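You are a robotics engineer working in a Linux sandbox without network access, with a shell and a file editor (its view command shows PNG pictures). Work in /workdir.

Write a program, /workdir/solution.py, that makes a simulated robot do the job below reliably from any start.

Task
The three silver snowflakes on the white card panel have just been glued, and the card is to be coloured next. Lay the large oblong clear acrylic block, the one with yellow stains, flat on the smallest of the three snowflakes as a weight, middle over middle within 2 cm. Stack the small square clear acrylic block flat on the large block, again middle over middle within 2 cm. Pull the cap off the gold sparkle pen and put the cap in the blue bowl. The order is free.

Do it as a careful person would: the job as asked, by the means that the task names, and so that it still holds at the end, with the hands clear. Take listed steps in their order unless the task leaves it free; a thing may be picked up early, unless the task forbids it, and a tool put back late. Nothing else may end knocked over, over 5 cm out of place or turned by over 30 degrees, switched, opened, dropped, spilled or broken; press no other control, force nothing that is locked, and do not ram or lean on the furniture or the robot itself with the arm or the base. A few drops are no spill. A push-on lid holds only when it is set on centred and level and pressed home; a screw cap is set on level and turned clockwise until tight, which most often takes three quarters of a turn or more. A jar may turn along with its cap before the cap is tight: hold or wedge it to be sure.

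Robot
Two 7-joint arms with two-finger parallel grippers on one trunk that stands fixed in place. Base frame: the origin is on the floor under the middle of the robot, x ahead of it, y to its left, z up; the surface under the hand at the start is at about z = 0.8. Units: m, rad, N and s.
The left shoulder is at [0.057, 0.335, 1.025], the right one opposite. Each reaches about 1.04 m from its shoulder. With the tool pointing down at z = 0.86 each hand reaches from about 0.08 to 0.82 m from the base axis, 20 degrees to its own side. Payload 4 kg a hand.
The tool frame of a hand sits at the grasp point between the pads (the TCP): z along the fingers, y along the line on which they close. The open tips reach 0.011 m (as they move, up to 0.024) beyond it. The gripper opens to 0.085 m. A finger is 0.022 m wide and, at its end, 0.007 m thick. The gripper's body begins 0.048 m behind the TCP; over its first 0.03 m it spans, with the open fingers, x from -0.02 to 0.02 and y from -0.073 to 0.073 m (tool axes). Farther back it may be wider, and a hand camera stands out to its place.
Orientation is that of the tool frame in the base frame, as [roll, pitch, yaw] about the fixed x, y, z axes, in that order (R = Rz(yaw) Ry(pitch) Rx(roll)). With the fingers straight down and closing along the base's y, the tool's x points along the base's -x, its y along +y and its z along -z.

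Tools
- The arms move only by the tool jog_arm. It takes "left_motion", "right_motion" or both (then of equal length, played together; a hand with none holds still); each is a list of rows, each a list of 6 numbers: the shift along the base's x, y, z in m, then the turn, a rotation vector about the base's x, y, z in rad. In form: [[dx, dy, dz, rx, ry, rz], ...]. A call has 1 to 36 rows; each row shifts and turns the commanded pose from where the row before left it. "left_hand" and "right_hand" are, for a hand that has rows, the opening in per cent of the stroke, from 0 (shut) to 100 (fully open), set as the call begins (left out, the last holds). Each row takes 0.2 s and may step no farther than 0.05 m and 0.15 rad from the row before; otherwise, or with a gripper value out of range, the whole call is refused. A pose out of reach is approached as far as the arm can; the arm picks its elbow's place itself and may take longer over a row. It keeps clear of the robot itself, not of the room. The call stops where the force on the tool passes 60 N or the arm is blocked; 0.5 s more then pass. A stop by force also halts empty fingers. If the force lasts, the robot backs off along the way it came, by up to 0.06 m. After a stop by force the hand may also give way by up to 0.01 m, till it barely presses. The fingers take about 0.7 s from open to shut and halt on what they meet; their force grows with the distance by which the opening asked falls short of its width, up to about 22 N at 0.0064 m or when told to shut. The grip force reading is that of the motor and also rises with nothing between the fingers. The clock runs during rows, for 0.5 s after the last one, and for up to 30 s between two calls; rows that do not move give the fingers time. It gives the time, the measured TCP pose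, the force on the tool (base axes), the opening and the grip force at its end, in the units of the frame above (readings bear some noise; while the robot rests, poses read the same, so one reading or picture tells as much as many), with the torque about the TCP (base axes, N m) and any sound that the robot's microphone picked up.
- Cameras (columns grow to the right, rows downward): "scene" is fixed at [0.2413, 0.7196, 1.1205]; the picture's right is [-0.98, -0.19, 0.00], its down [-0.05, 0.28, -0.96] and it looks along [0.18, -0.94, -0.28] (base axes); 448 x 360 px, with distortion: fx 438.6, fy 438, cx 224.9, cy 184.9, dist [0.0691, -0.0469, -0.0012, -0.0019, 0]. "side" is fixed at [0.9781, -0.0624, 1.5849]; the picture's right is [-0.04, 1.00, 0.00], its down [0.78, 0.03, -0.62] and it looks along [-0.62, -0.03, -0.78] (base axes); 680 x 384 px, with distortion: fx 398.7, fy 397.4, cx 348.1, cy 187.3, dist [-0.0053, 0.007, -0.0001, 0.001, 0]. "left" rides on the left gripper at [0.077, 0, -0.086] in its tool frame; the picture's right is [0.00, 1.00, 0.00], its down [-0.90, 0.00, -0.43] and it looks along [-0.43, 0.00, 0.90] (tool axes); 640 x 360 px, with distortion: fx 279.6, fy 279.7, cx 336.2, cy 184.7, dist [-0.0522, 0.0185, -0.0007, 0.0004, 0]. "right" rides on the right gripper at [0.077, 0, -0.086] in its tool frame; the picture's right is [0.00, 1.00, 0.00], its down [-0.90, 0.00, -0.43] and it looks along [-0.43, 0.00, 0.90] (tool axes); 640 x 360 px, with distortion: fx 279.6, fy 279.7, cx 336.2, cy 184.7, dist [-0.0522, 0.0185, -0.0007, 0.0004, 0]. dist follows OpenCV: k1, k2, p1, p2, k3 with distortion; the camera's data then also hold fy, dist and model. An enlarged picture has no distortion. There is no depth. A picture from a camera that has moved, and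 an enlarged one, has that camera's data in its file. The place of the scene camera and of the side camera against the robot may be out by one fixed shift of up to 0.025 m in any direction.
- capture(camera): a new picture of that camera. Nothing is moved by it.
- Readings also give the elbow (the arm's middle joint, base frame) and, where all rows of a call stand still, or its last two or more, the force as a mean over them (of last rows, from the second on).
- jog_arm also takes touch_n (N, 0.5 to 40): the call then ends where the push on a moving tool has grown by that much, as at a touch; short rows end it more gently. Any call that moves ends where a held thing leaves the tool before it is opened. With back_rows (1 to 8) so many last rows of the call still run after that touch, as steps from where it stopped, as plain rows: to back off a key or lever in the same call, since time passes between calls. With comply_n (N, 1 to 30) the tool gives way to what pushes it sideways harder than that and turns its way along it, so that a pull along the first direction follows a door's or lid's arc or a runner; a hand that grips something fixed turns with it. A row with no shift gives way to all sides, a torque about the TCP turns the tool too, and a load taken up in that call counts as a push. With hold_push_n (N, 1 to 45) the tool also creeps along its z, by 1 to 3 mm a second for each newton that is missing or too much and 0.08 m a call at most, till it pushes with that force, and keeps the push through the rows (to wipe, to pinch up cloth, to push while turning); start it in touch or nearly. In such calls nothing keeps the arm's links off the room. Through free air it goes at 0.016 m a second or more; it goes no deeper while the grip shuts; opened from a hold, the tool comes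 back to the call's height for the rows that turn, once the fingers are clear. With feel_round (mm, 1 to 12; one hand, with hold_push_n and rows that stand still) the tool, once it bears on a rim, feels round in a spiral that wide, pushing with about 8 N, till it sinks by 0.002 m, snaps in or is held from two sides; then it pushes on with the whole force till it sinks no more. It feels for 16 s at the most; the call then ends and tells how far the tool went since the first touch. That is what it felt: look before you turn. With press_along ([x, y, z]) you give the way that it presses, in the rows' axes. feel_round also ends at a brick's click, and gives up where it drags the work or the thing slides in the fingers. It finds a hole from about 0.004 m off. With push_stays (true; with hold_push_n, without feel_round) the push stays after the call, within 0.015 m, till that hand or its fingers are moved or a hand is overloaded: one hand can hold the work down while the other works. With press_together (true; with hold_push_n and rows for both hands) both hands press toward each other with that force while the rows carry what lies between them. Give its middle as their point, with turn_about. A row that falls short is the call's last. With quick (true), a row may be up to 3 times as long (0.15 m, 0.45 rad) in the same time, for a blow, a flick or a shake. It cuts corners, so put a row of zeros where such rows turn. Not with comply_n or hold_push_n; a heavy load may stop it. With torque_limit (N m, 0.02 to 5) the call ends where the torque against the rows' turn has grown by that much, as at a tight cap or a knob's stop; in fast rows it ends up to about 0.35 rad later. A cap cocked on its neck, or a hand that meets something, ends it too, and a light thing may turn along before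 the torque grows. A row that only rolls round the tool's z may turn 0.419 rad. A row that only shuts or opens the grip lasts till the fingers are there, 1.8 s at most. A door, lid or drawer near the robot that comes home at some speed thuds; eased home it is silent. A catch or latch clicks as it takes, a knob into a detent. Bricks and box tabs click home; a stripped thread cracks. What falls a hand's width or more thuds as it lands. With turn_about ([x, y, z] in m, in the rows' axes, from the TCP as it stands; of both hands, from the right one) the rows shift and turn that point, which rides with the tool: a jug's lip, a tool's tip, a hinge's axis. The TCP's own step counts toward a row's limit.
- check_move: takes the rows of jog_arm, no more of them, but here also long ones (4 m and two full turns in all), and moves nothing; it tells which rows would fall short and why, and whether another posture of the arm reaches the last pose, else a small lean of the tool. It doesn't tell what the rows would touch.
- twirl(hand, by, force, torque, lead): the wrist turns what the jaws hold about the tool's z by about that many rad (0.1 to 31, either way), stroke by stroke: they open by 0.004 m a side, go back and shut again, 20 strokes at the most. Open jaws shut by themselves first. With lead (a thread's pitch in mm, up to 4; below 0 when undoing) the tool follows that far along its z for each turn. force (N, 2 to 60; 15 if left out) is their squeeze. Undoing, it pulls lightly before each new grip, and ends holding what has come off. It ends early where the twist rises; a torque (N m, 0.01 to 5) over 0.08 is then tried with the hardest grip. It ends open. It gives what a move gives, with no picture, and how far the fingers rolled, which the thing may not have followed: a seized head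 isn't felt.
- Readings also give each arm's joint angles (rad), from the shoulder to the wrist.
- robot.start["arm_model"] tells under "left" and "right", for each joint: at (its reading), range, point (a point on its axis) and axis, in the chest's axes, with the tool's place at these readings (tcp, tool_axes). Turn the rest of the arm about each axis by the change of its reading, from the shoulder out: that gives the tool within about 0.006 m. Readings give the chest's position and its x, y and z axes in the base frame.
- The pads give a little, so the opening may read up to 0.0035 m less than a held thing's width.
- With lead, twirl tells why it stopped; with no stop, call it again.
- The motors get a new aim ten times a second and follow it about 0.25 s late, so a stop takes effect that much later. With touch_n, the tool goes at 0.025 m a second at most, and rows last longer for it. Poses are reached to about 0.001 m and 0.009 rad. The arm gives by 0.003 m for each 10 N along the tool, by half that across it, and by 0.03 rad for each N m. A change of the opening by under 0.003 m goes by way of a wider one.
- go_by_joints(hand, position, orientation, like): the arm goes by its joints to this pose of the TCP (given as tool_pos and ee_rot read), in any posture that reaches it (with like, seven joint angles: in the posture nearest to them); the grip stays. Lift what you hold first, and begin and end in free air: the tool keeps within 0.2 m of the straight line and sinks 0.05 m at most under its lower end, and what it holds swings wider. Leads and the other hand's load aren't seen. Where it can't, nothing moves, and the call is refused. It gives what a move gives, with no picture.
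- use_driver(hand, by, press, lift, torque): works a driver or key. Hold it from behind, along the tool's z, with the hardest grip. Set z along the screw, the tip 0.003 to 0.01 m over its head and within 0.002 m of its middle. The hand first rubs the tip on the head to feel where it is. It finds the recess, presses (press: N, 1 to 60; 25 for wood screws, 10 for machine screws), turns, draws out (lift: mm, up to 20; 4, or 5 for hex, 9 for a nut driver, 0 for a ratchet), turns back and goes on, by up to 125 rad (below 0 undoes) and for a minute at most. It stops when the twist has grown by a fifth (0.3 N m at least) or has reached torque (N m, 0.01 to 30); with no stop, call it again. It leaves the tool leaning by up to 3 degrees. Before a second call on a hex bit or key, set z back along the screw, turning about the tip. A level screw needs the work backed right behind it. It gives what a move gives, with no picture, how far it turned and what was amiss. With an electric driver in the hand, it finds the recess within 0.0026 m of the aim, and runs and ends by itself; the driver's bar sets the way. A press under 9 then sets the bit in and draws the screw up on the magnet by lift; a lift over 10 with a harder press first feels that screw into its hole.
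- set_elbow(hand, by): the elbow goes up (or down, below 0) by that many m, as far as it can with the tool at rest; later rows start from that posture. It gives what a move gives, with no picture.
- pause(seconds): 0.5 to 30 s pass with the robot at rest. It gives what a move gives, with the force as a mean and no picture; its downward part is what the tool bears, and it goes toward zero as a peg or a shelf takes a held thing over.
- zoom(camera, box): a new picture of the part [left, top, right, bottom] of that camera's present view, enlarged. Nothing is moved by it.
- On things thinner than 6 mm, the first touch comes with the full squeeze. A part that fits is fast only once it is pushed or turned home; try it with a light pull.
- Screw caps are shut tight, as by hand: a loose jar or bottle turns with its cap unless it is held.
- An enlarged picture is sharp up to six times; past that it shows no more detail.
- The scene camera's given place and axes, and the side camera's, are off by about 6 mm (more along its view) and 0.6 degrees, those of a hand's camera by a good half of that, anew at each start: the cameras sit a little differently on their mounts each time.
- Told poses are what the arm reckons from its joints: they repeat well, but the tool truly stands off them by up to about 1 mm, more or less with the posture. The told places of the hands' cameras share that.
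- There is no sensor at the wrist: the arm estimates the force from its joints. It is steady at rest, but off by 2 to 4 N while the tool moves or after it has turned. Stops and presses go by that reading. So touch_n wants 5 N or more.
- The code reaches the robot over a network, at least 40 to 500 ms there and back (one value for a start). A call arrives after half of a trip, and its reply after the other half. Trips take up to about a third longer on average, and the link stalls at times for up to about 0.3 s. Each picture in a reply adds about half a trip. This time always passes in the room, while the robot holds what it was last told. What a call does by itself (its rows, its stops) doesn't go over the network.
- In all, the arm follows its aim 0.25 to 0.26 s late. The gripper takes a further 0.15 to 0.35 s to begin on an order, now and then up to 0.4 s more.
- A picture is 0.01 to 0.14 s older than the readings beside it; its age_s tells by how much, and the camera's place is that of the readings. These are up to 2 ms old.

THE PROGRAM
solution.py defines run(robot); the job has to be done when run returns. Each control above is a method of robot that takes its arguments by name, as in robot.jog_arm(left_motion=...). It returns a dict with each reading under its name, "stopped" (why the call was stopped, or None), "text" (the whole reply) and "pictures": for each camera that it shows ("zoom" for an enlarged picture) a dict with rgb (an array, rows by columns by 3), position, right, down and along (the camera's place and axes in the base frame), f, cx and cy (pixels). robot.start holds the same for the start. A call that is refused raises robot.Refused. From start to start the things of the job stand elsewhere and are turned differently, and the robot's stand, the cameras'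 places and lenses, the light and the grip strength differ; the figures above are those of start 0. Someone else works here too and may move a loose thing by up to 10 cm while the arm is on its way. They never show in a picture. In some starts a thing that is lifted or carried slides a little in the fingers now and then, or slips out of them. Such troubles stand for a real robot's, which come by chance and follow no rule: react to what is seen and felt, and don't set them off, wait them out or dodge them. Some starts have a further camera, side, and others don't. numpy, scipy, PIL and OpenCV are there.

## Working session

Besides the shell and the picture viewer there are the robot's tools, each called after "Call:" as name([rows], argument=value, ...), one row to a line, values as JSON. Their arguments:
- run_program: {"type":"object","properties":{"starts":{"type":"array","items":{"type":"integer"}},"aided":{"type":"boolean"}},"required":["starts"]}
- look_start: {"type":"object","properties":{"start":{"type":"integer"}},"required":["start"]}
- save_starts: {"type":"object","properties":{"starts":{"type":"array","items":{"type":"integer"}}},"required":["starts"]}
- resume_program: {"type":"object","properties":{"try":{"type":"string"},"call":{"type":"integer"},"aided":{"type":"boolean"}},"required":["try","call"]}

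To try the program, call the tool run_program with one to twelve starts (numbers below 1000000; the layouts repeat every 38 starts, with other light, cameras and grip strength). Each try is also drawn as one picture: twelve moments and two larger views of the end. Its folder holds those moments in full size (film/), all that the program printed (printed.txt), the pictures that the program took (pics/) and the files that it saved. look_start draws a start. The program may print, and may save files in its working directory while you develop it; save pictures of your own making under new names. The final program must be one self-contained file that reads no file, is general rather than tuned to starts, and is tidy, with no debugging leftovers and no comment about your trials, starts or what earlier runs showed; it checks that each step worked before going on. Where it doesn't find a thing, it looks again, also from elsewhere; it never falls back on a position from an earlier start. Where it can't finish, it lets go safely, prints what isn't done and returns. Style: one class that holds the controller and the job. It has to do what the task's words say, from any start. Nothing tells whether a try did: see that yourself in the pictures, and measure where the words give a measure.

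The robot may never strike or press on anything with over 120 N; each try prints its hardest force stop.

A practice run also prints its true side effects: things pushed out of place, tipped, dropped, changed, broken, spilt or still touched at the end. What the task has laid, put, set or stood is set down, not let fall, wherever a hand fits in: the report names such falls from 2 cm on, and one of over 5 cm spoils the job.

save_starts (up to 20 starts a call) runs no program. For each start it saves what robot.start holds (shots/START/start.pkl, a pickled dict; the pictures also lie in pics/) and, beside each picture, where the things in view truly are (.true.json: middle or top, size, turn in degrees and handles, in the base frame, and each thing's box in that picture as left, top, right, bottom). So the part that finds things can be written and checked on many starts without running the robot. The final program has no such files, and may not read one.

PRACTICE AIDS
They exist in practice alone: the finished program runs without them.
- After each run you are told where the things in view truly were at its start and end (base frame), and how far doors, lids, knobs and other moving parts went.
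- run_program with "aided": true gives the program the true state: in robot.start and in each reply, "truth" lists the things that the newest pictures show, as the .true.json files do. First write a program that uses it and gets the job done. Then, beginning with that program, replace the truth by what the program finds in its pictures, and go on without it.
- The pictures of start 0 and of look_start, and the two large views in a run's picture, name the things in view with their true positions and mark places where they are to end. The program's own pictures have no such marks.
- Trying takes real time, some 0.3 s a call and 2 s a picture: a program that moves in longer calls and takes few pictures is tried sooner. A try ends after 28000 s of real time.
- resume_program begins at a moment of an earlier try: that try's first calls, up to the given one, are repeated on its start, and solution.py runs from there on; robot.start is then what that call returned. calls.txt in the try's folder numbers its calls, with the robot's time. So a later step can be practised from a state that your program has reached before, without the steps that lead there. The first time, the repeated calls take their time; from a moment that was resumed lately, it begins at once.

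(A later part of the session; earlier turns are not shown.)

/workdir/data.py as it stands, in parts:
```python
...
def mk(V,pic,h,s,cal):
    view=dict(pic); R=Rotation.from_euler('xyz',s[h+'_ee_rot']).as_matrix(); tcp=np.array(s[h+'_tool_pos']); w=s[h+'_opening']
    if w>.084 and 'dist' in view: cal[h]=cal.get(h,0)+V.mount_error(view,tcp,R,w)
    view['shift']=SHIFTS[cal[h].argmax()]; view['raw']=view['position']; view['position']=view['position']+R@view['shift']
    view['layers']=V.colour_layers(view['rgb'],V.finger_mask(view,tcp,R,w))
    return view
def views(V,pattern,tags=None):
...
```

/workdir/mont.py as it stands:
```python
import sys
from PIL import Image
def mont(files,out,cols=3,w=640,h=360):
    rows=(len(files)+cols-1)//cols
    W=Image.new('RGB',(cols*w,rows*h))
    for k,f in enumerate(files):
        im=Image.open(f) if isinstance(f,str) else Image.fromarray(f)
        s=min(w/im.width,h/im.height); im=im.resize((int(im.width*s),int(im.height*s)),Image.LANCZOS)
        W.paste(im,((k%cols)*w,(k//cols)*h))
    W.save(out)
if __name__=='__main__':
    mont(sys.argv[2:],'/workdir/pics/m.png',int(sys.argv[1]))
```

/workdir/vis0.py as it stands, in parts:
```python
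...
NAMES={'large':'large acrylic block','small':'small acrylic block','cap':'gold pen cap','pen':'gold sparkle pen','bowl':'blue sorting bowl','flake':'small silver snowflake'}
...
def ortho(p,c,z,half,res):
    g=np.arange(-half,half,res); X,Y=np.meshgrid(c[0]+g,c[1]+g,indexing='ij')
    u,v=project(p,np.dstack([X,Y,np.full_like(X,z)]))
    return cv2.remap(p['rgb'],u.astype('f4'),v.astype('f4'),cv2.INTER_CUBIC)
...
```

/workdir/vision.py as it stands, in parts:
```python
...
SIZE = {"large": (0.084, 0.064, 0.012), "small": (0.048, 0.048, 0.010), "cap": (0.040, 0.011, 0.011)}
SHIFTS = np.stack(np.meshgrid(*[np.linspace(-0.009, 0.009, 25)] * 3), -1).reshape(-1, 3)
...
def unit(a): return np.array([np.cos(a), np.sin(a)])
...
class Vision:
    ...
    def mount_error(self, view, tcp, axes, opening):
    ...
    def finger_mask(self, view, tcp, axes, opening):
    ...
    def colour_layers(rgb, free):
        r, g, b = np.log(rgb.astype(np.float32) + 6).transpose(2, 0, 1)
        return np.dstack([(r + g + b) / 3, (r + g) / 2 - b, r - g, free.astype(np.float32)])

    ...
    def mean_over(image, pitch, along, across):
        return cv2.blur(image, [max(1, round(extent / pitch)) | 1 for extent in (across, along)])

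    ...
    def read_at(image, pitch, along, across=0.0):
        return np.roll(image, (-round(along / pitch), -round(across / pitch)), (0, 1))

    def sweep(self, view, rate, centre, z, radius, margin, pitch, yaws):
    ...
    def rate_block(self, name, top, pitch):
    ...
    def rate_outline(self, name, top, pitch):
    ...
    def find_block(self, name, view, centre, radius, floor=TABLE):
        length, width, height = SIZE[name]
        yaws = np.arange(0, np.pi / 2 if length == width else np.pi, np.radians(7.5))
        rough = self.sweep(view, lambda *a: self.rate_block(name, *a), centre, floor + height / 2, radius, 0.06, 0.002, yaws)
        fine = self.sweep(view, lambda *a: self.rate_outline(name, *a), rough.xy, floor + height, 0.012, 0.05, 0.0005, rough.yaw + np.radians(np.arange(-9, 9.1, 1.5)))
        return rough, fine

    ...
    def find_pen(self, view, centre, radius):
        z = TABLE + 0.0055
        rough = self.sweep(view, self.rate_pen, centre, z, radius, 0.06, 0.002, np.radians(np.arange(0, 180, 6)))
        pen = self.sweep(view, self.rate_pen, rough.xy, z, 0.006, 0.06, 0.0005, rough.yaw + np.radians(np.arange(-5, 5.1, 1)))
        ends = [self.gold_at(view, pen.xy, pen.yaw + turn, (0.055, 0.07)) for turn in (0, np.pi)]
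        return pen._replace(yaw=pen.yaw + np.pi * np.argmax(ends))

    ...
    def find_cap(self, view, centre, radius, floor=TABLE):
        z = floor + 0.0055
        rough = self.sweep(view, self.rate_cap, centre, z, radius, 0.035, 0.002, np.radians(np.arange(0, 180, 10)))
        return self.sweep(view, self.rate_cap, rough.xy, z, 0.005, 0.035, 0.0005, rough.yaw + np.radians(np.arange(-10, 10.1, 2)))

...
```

View /workdir/pics/m.png

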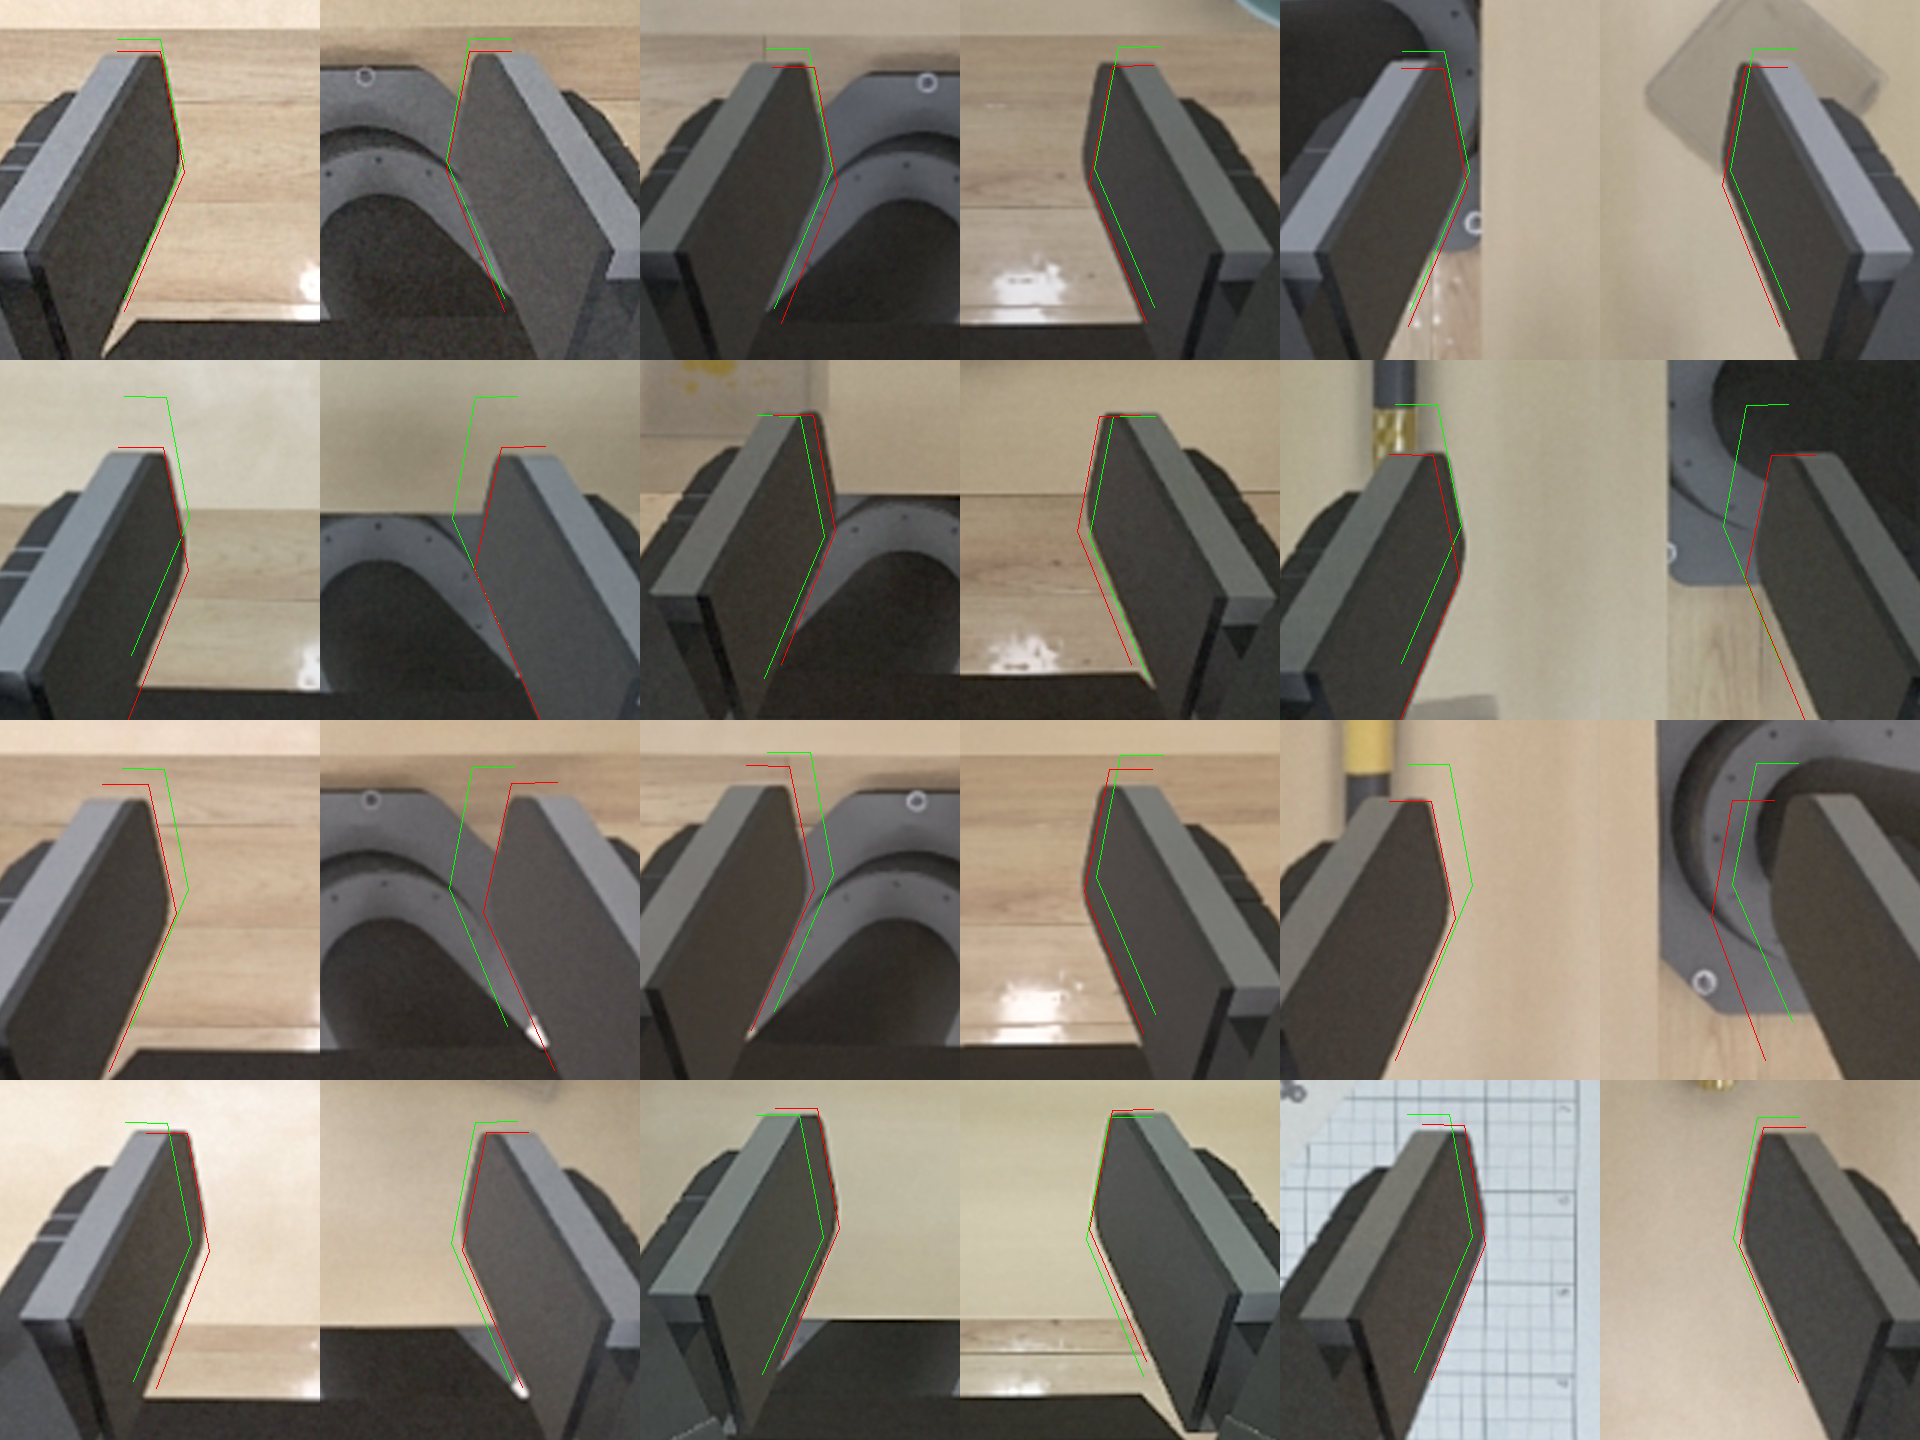

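```bash
cd /workdir; cat > t6.py <<'E'
from vision import *
from data import *
import sys
np.set_printoptions(precision=1,suppress=True,linewidth=200)
V=Vision(); out=[]
for d in sorted(glob.glob('runs/006_start[1234578]')):
    s0=pickle.load(open('shots/%d/start.pkl'%int(d.split('start')[-1]),'rb'))
    back={h:s0['pictures'][h]['rgb'] for h in('left','right')}; res={'left':[],'right':[]}; sh={'left':[],'right':[]}
    for f in sorted(glob.glob(d+'/view_*.pkl')):
        v=pickle.load(open(f,'rb')); tag=v['tag']; h=v['hand']; s=v['state']; view=dict(v['pic'])
        if 'dist' not in view: continue
        R=Rotation.from_euler('xyz',s[h+'_ee_rot']).as_matrix(); tcp=np.array(s[h+'_tool_pos']); w=s[h+'_opening']
        if w>.0848:
            back[h]=np.maximum(back[h],view['rgb'])
            sh[h].append(SHIFTS[V.mount_error(dict(view,rgb=back[h]),tcp,R,w).argmax()])
        n=tag.split('_')[0]
        if tag not in('large_high','small_high','small_low','cap_high','cap_low','pen_high','pen_low','large_laid'): continue
        view['layers']=V.colour_layers(view['rgb'],V.finger_mask(view,tcp,R,w))
        t=v['truth'][NAMES[n]]; c=np.array(t['centre'][:2])-([0,.017] if n=='pen' else 0)
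        es=[]
        for shift in (np.zeros(3),sh[h][-1]):
            vw=dict(view,position=view['position']+R@shift)
            r=V.find_pen(vw,c,.02) if n=='pen' else V.find_cap(vw,c,.02) if n=='cap' else V.find_block(n,vw,c,.02,t['foot_top_z'][0])[1]
            az=np.arctan2(R[0,1],-R[1,1]); es+=[(r.xy-c)@unit(az)*1000,(r.xy-c)@unit(az+np.pi/2)*1000]
        res[h].append(es); out.append(es)
    for h in res:
        print(d[5:],h,'shifts',np.array(sh[h])[[0,min(1,len(sh[h])-1),-1]].ravel()*1000,'n',len(res[h]),'raw/cal along,lat',np.mean(res[h],0) if res[h] else '', np.abs(res[h]).max(0) if res[h] else '')
print(np.mean(out,0),np.std(out,0),np.abs(out).max(0))
E
python3 t6.py
```

```text
006_start1 left shifts [-1.5 -0.8  4.5 -1.5 -0.8  4.5 -1.5 -0.8  4.5] n 0 raw/cal along,lat  
006_start1 right shifts [ 2.2  1.5 -0.8  2.2  1.5 -1.5  0.7  0.7 -2.3] n 8 raw/cal along,lat [ 1.6  0.5  1.1 -0.4] [3.5 2.6 2.5 1.6]
006_start2 left shifts [ 0.  -0.8  2.2  0.  -0.8  2.2  0.  -0.8  2.2] n 0 raw/cal along,lat  
006_start2 right shifts [ 2.2  1.5 -0.8  2.2  2.2 -0.8  3.8  2.2 -0.8] n 9 raw/cal along,lat [-1.6 -0.1  0.6 -0.3] [4.5 2.7 2.2 1.5]
006_start3 left shifts [ 3.8 -1.5  7.5  3.  -3.   6.7  3.  -2.3  6.7] n 1 raw/cal along,lat [-4.  -1.5  1.5  2.5] [4.  1.5 1.5 2.5]
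006_start3 right shifts [ 1.5 -0.8 -3.8  2.2 -1.5 -3.8  2.2 -1.5 -3.8] n 10 raw/cal along,lat [ 0.5 -1.6  2.  -0.6] [3.  3.  4.5 1.6]
006_start4 left shifts [1.5 4.5 0.  3.  4.5 0.7 3.  4.5 1.5] n 2 raw/cal along,lat [-1.3  4.2  1.6 -0.3] [1.8 5.5 2.  1.5]
006_start4 right shifts [0.7 1.5 3.8 0.7 1.5 4.5 0.7 1.5 3.8] n 6 raw/cal along,lat [-2.8  2.7  0.2 -0.8] [3.7 4.  1.9 1.5]
006_start5 left shifts [-1.5 -0.8  9.  -4.5 -0.8  9.  -0.8 -0.8  9. ] n 2 raw/cal along,lat [-1.5 -1.7 -0.2  0.2] [2.5 2.  2.  0.5]
006_start5 right shifts [2.2 3.  3.8 3.  3.  3.8 2.2 2.2 3.8] n 8 raw/cal along,lat [-2.7  3.4  0.6  0.1] [5.6 4.5 3.5 1.6]
006_start7 left shifts [ 1.5 -1.5 -0.8  3.  -1.5 -0.8  2.2 -1.5  0. ] n 4 raw/cal along,lat [-1.  -1.8  1.1 -0.2] [1.5 2.6 1.9 0.6]
006_start7 right shifts [ 0.7 -1.5 -2.3  0.  -0.8 -2.3  0.7  0.  -2.3] n 6 raw/cal along,lat [ 1.3 -0.8  0.6 -0.6] [2.5 1.5 1.8 1.4]
006_start8 left shifts [-0.8  2.2 -1.5 -0.8  2.2 -1.5 -0.8  2.2 -1.5] n 0 raw/cal along,lat  
006_start8 right shifts [-3.   1.5  2.2 -2.3  1.5  2.2 -2.3  1.5  2.2] n 8 raw/cal along,lat [ 1.5  1.7  0.8 -1.6] [3.3 2.  3.5 4.6]
[-0.4  0.5  1.  -0.5] [2.2 2.1 1.4 1.2] [5.6 5.5 4.5 4.6]
```

```bash
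cd /workdir; python3 - <<'E'
s=open('data.py').read()
s=s.replace("""    if w>.084 and 'dist' in view: cal[h]=cal.get(h,0)+V.mount_error(view,tcp,R,w)
    view['shift']=SHIFTS[cal[h].argmax()];""","""    if w>.0848 and 'dist' in view:
        cal[h+'b']=np.maximum(cal.get(h+'b',0),view['rgb']); cal[h]=V.mount_error(dict(view,rgb=cal[h+'b']),tcp,R,w)
    view['shift']=SHIFTS[cal[h].argmax()];""")
open('data.py','w').write(s)
E
cat > t7.py <<'E'
from vision import *
from data import *
from mont import mont
from vis0 import ortho
np.set_printoptions(precision=1,suppress=True,linewidth=200)
V=Vision(); ims=[]
for f,tag,view,v in views(V,'runs/006_start[1234578]',['small_laidlow','small_laid','small_laidzoom','large_laid','large_laidlow']):
    t=v['truth'][NAMES['small']]; L=np.array(v['truth'][NAMES['large']]['centre'][:2]); c=np.array(t['centre'][:2])
    yaw=np.radians(t['yaw']) if tag[0]=='s' else np.radians(v['truth'][NAMES['large']]['yaw'])
    r=V.sweep(view,lambda *a:V.rate_outline('small',*a),L,.826,.025,.04,.0005,yaw+np.radians([-3,0,3]))
    r0=V.sweep(view,lambda *a:V.rate_block('small',*a),L,.821,.025,.05,.002,yaw+np.radians([0]))
    print(f[5:].ljust(42),(r.xy-L)*1000,round(r.score,2),(r0.xy-L)*1000,round(r0.score,2))
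    if tag[0]=='s': ims.append(ortho(view,L,.826,.06,.0004))
mont(ims,'pics/m.png',6,300,300)
E
python3 t7.py
```

```text
006_start1/view_009_large_laidlow.pkl      [-17.8  -5.7] 0.53 [24.2 -3.4] 0.41
006_start1/view_010_large_laid.pkl         [12.2 15.7] 0.47 [24.2 -3.4] 0.43
006_start1/view_018_small_laidlow.pkl      [1.6 1.4] 0.58 [22.4 -8.8] 0.43
006_start1/view_019_small_laid.pkl         [1.9 1.7] 0.57 [22.4 -8.8] 0.45
006_start1/view_020_small_laidzoom.pkl     [2.2 1.1] 0.82 [ -0.7 -20.6] 0.44
006_start2/view_011_large_laidlow.pkl      [-9.9  3.8] 0.54 [-15.8   6.1] 0.34
006_start2/view_012_large_laid.pkl         [-24.5  -1.6] 0.48 [24.  -4.7] 0.36
006_start2/view_020_small_laidlow.pkl      [0.5 0.2] 0.67 [18.5 12.6] 0.37
006_start2/view_021_small_laid.pkl         [-1.4  3.7] 0.53 [23.2 -2.8] 0.43
006_start2/view_022_small_laidzoom.pkl     [0. 0.] 0.72 [24.  -4.7] 0.42
006_start3/view_011_large_laidlow.pkl      [-9.1  4.1] 0.52 [23.2 -6.5] 0.35
006_start3/view_012_large_laid.pkl         [14.4 14.8] 0.51 [22.3 -9.2] 0.38
006_start3/view_020_small_laidlow.pkl      [3.8 1.3] 0.76 [18.9 15.9] 0.34
006_start3/view_021_small_laid.pkl         [2.9 0.9] 0.65 [24.1 -3.8] 0.38
006_start3/view_022_small_laidzoom.pkl     [2.9 0.9] 0.84 [24.1 -3.8] 0.37
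006_start4/view_009_large_laidlow.pkl      [-3.6  5.1] 0.54 [  9.9 -19.2] 0.28
006_start4/view_010_large_laid.pkl         [-8.  12.4] 0.55 [23.9 -6.4] 0.37
006_start4/view_018_small_laidlow.pkl      [2.9 2.1] 0.74 [24.1 -1.9] 0.43
006_start4/view_019_small_laid.pkl         [0.6 2.9] 0.62 [ 21.2 -11.4] 0.5
006_start4/view_020_small_laidzoom.pkl     [0.6 1.3] 0.86 [ 20. -14.] 0.46
006_start5/view_009_large_laidlow.pkl      [-2.3  9.3] 0.57 [  8.2 -18.3] 0.29
006_start5/view_010_large_laid.pkl         [-9.5 12.7] 0.51 [23.9 -6.4] 0.35
006_start5/view_020_small_laidlow.pkl      [3.  0.6] 0.76 [ 21.4 -11.1] 0.48
006_start5/view_021_small_laid.pkl         [1.9 0.7] 0.66 [ 20.2 -13.7] 0.48
006_start5/view_022_small_laidzoom.pkl     [1.6 0.1] 0.85 [ 21.4 -11.1] 0.48
006_start7/view_020_large_laidlow.pkl      [-3.5  6.3] 0.57 [ 17.8 -17.2] 0.33
006_start7/view_021_large_laid.pkl         [19.3 -2.5] 0.54 [ 17.8 -17.2] 0.39
006_start7/view_029_small_laidlow.pkl      [1.  1.2] 0.74 [ 21.6 -11.5] 0.5
006_start7/view_030_small_laid.pkl         [0.2 0.7] 0.74 [ 21.6 -11.5] 0.51
006_start7/view_031_small_laidzoom.pkl     [0.7 0.9] 0.86 [ 19.8 -12.4] 0.48
006_start8/view_009_large_laidlow.pkl      [-9.4  0.3] 0.55 [22.4 -8.8] 0.32
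006_start8/view_010_large_laid.pkl         [15.1 13.3] 0.51 [ 21.6 -11.5] 0.36
006_start8/view_018_small_laidlow.pkl      [3.4 1. ] 0.66 [  0.6 -22.4] 0.37
006_start8/view_019_small_laid.pkl         [ 2.3 -1.1] 0.62 [ -1.2 -23.3] 0.43
006_start8/view_020_small_laidzoom.pkl     [ 2.3 -1.1] 0.76 [ -1.2 -23.3] 0.44
```

View /workdir/pics/m.png

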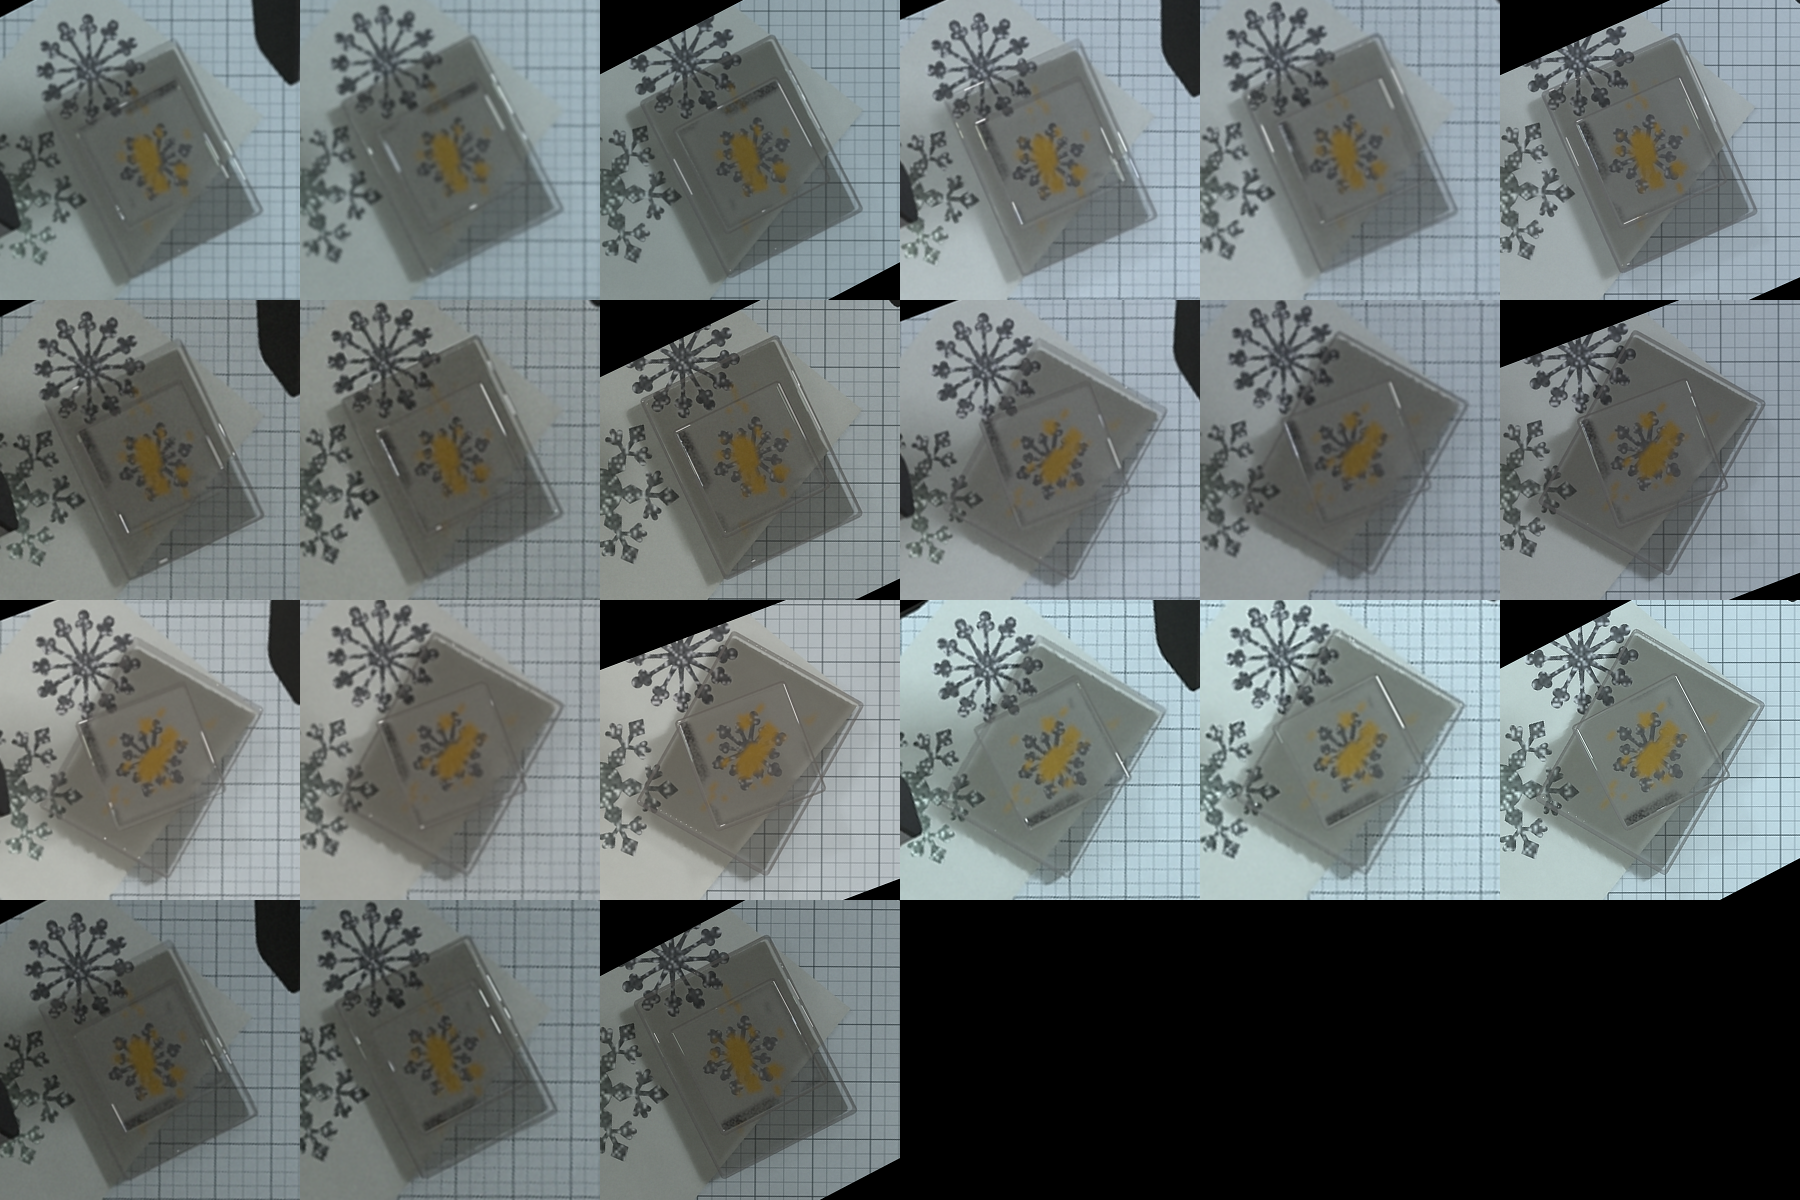

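```bash
cd /workdir; cat > t7.py <<'E'
from vision import *
from data import *
import time
np.set_printoptions(precision=2,suppress=True,linewidth=200)
class W(Vision):
    def rate2(self,name,top,pitch,parts,sc,gap=0.001):
        a, b = SIZE[name][0] / 2 - 0.0008, SIZE[name][1] / 2 - 0.0008
        total = 0
        for turned, (near, span) in enumerate(((a, b), (b, a))):
            piece = (2*span-0.004)/parts
            strip = self.mean_over(cv2.transpose(top) if turned else top, pitch, 0, piece)
            light = strip[..., 0]
            bend = np.abs(2 * light - self.read_at(light, pitch, gap) - self.read_at(light, pitch, -gap))
            line, band = (self.mean_over(bend, pitch, extent, 0) for extent in (0.0024, 0.004))
            rest = np.maximum(self.read_at(band, pitch, 0.004), self.read_at(band, pitch, -0.004)) if sc<0 else np.minimum(self.read_at(band, pitch, 0.004), self.read_at(band, pitch, -0.004))
            mark = np.tanh(line / abs(sc)) * np.clip((line - rest) / (line + 0.004), 0, 1)
            mark = np.where(self.mean_over(strip[..., 3], pitch, 0.004, 0) > 0.9, mark, 0.15)
            for s in (1, -1):
                side = sum(self.read_at(mark, pitch, s * near, (k-(parts-1)/2) * piece) for k in range(parts)) / parts
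                total = total + np.sqrt(side.T if turned else side) / 4
        return total ** 2
V=W(); R={}
for f,tag,view,v in views(V,'runs/006_start[1234578]',['small_laidzoom','large_laidzoom']):
    t=v['truth'][NAMES['small']]; L=np.array(v['truth'][NAMES['large']]['centre'][:2]); c=np.array(t['centre'][:2])
    yaw=np.radians(t['yaw']) if tag[0]=='s' else np.radians(v['truth'][NAMES['large']]['yaw'])
    o=[]
    for parts,sc in((4,.04),(2,.04),(1,.04),(4,-.04),(2,-.04),(1,-.04),(2,.1),(1,.1)):
        r=V.sweep(view,lambda *a:V.rate2('small',*a,parts,sc),L,.826,.03,.04,.0005,yaw+np.radians(np.arange(-9,9.1,1.5)))
        o.append(r.score*(1 if tag[0]=='l' or np.linalg.norm(r.xy-c)<.005 else -1))
    R.setdefault(tag,[]).append(o)
for k in R: print(k); print(np.array(R[k]))
E
python3 t7.py
```

```text
large_laidzoom
[[0.57 0.59 0.64 0.31 0.33 0.52 0.43 0.43]
 [0.56 0.61 0.63 0.3  0.35 0.46 0.46 0.43]
 [0.56 0.61 0.67 0.31 0.34 0.49 0.48 0.48]
 [0.62 0.63 0.59 0.37 0.35 0.34 0.46 0.41]
 [0.57 0.6  0.57 0.29 0.31 0.37 0.4  0.38]
 [0.61 0.58 0.54 0.35 0.38 0.37 0.41 0.34]
 [0.57 0.67 0.64 0.31 0.36 0.39 0.48 0.46]]
small_laidzoom
[[ 0.83  0.85  0.83  0.43  0.4  -0.47  0.71  0.7 ]
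 [ 0.72  0.75  0.83  0.4   0.43  0.46  0.58  0.67]
 [ 0.84  0.86  0.87  0.55  0.55  0.62  0.72  0.76]
 [ 0.86  0.88  0.89  0.7   0.77  0.78  0.73  0.75]
 [ 0.85  0.87  0.91  0.67  0.71  0.72  0.7   0.76]
 [ 0.87  0.89  0.92  0.64  0.66  0.7   0.76  0.76]
 [ 0.78  0.83  0.83  0.43  0.49  0.51  0.66  0.66]]
```

```bash
cd /workdir; cat > t8.py <<'E'
import json,glob,numpy as np
from vis0 import NAMES
from vision import unit
np.set_printoptions(precision=3,suppress=True,linewidth=200)
def dist(P,t):
    d=P-t['centre'][:2]; a=np.radians(t['yaw']); sx,sy=t['size'][0]/2,t['size'][1]/2
    if 'bowl' in t['name']: return np.linalg.norm(d,axis=1)-.055
    if t.get('tilt',0)>60 and 'pen' in t['name']: pass
    q=np.abs(np.stack([d@unit(a),d@unit(a+np.pi/2)],1))-[sx,sy]
    return np.linalg.norm(np.maximum(q,0),axis=1)+np.minimum(q.max(1),0)
for i in range(38):
    T={}
    for f in glob.glob(f'shots/{i}/pics/*.true.json'):
        for t in json.load(open(f))['things']: T[t['name']]=t
    if i==0:
        for t in T.values(): print(t['name'],t['centre'],t['size'],t['yaw'],t.get('tilt'),t['foot_top_z'])
    o=[]
    for n,w,ks in(('large',.085,(0,)),('small',.068,(0,1))):
        t=T[NAMES[n]]
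        for k in ks:
            az=np.radians(t['yaw'])+k*np.pi/2
            P=np.array([t['centre'][:2]+unit(az)*a+unit(az+np.pi/2)*s*(w/2+b) for a in(-.02,0,.02) for s in(1,-1) for b in(0,.009)])
            d,m=min((dist(P,u).min(),u['name']) for u in T.values() if u is not t and u['foot_top_z'][1]>.803 and u['foot_top_z'][0]>.79 and 'mat' not in u['name'])
            if d<.015: o.append(f'{n}{k} {d*1000:.0f} {m}')
    if o: print(i,o)
E
python3 t8.py
```

```text
large acrylic block [0.323, -0.145, 0.806] [0.084, 0.064, 0.012] -90.0 0 [0.8, 0.812]
small silver snowflake [0.719, -0.017, 0.804] [0.035, 0.031, 0.0] -67.0 0 [0.804, 0.804]
small acrylic block [0.417, 0.218, 0.805] [0.048, 0.048, 0.01] -76.0 0 [0.8, 0.81]
gold sparkle pen [0.456, -0.116, 0.806] [0.011, 0.011, 0.139] -90.0 90 [0.8, 0.811]
blue sorting bowl [0.477, -0.366, 0.821] [0.11, 0.107, 0.041] -38.0 0 [0.8, 0.841]
gold pen cap [0.456, -0.06, 0.806] [0.011, 0.011, 0.04] -90.0 90 [0.8, 0.811]
fine-tip glue bottle [0.456, 0.3, 0.812] [0.024, 0.024, 0.061] -90.0 90 [0.8, 0.824]
glue nozzle [0.495, 0.3, 0.812] [0.018, 0.018, 0.033] -90.0 90 [0.803, 0.821]
teal sparkle pen [0.577, -0.415, 0.806] [0.011, 0.011, 0.139] 92.0 90 [0.8, 0.811]
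silver sparkle pen [0.614, -0.418, 0.806] [0.011, 0.011, 0.139] 95.0 90 [0.8, 0.811]
medium silver snowflake [0.677, -0.048, 0.804] [0.05, 0.05, 0.0] -88.0 0 [0.804, 0.804]
wax picker [0.685, -0.397, 0.804] [0.008, 0.008, 0.134] -3.0 90 [0.799, 0.809]
teal pen cap [0.579, -0.47, 0.806] [0.011, 0.011, 0.04] 92.0 90 [0.8, 0.811]
large silver snowflake [0.734, -0.084, 0.804] [0.07, 0.061, 0.0] -33.0 0 [0.804, 0.804]
white card panel [0.718, -0.055, 0.804] [0.108, 0.14, 0.001] -129.0 0 [0.803, 0.804]
grid paper pad [0.724, -0.061, 0.802] [0.432, 0.318, 0.004] -90.0 0 [0.8, 0.803]
2 ['large0 7 small acrylic block', 'small0 12 large acrylic block', 'small1 11 large acrylic block']Traceback (most recent call last):
  File "/workdir/t8.py", line 23, in <module>
    d,m=min((dist(P,u).min(),u['name']) for u in T.values() if u is not t and u['foot_top_z'][1]>.803 and u['foot_top_z'][0]>.79 and 'mat' not in u['name'])
        ~~~^^^^^^^^^^^^^^^^^^^^^^^^^^^^^^^^^^^^^^^^^^^^^^^^^^^^^^^^^^^^^^^^^^^^^^^^^^^^^^^^^^^^^^^^^^^^^^^^^^^^^^^^^^^^^^^^^^^^^^^^^^^^^^^^^^^^^^^^^^^^^^^^^
  File "/workdir/t8.py", line 23, in <genexpr>
    d,m=min((dist(P,u).min(),u['name']) for u in T.values() if u is not t and u['foot_top_z'][1]>.803 and u['foot_top_z'][0]>.79 and 'mat' not in u['name'])
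                                                                              ~^^^^^^^^^^^^^^
KeyError: 'foot_top_z'
```

```bash
cd /workdir; python3 - <<'E'
s=open('t8.py').read()
s=s.replace("if u is not t and u['foot","if u is not t and 'foot_top_z' in u and u['foot").replace("    if i==0:","    if i<0:")
s=s.replace("    d=P-t['centre'][:2]; a=np.radians(t['yaw']); sx,sy=t['size'][0]/2,t['size'][1]/2","    d=P-t['centre'][:2]; a=np.radians(t['yaw']); sx,sy=t['size'][0]/2,t['size'][1]/2\n    if t.get('tilt',0)>60: sy=t['size'][2]/2; a=0 if 'pen' in t['name'] else a")
s+="""
    for t in T.values():
        if 'foot_top_z' in t and t['foot_top_z'][1]>.83 and t['foot_top_z'][0]>.79 and 'bowl' not in t['name']: tall[t['name']]=(t['centre'],t['size'],t['foot_top_z'])
print(tall)
"""
s=s.replace("for i in range(38):","tall={}\nfor i in range(38):")
open('t8.py','w').write(s)
E
python3 t8.py
```

```text
2 ['large0 7 small acrylic block', 'small0 12 large acrylic block', 'small1 11 large acrylic block']
6 ['small0 8 fine-tip glue bottle', 'small1 8 fine-tip glue bottle']
7 ['large0 15 gold pen cap']
11 ['small0 12 large acrylic block']
12 ['small0 2 gold sparkle pen']
13 ['small0 13 fine-tip glue bottle']
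14 ['large0 8 gold sparkle pen']
15 ['large0 4 small acrylic block', 'small1 3 large acrylic block']
17 ['large0 13 small acrylic block', 'small0 -2 large acrylic block']
25 ['large0 6 gold sparkle pen']
26 ['large0 7 gold pen cap']
34 ['small1 6 glue nozzle']
35 ['large0 14 gold sparkle pen']
{'ink blending tool': ([0.675, 0.385, 0.832], [0.032, 0.032, 0.065], [0.8, 0.865])}
```

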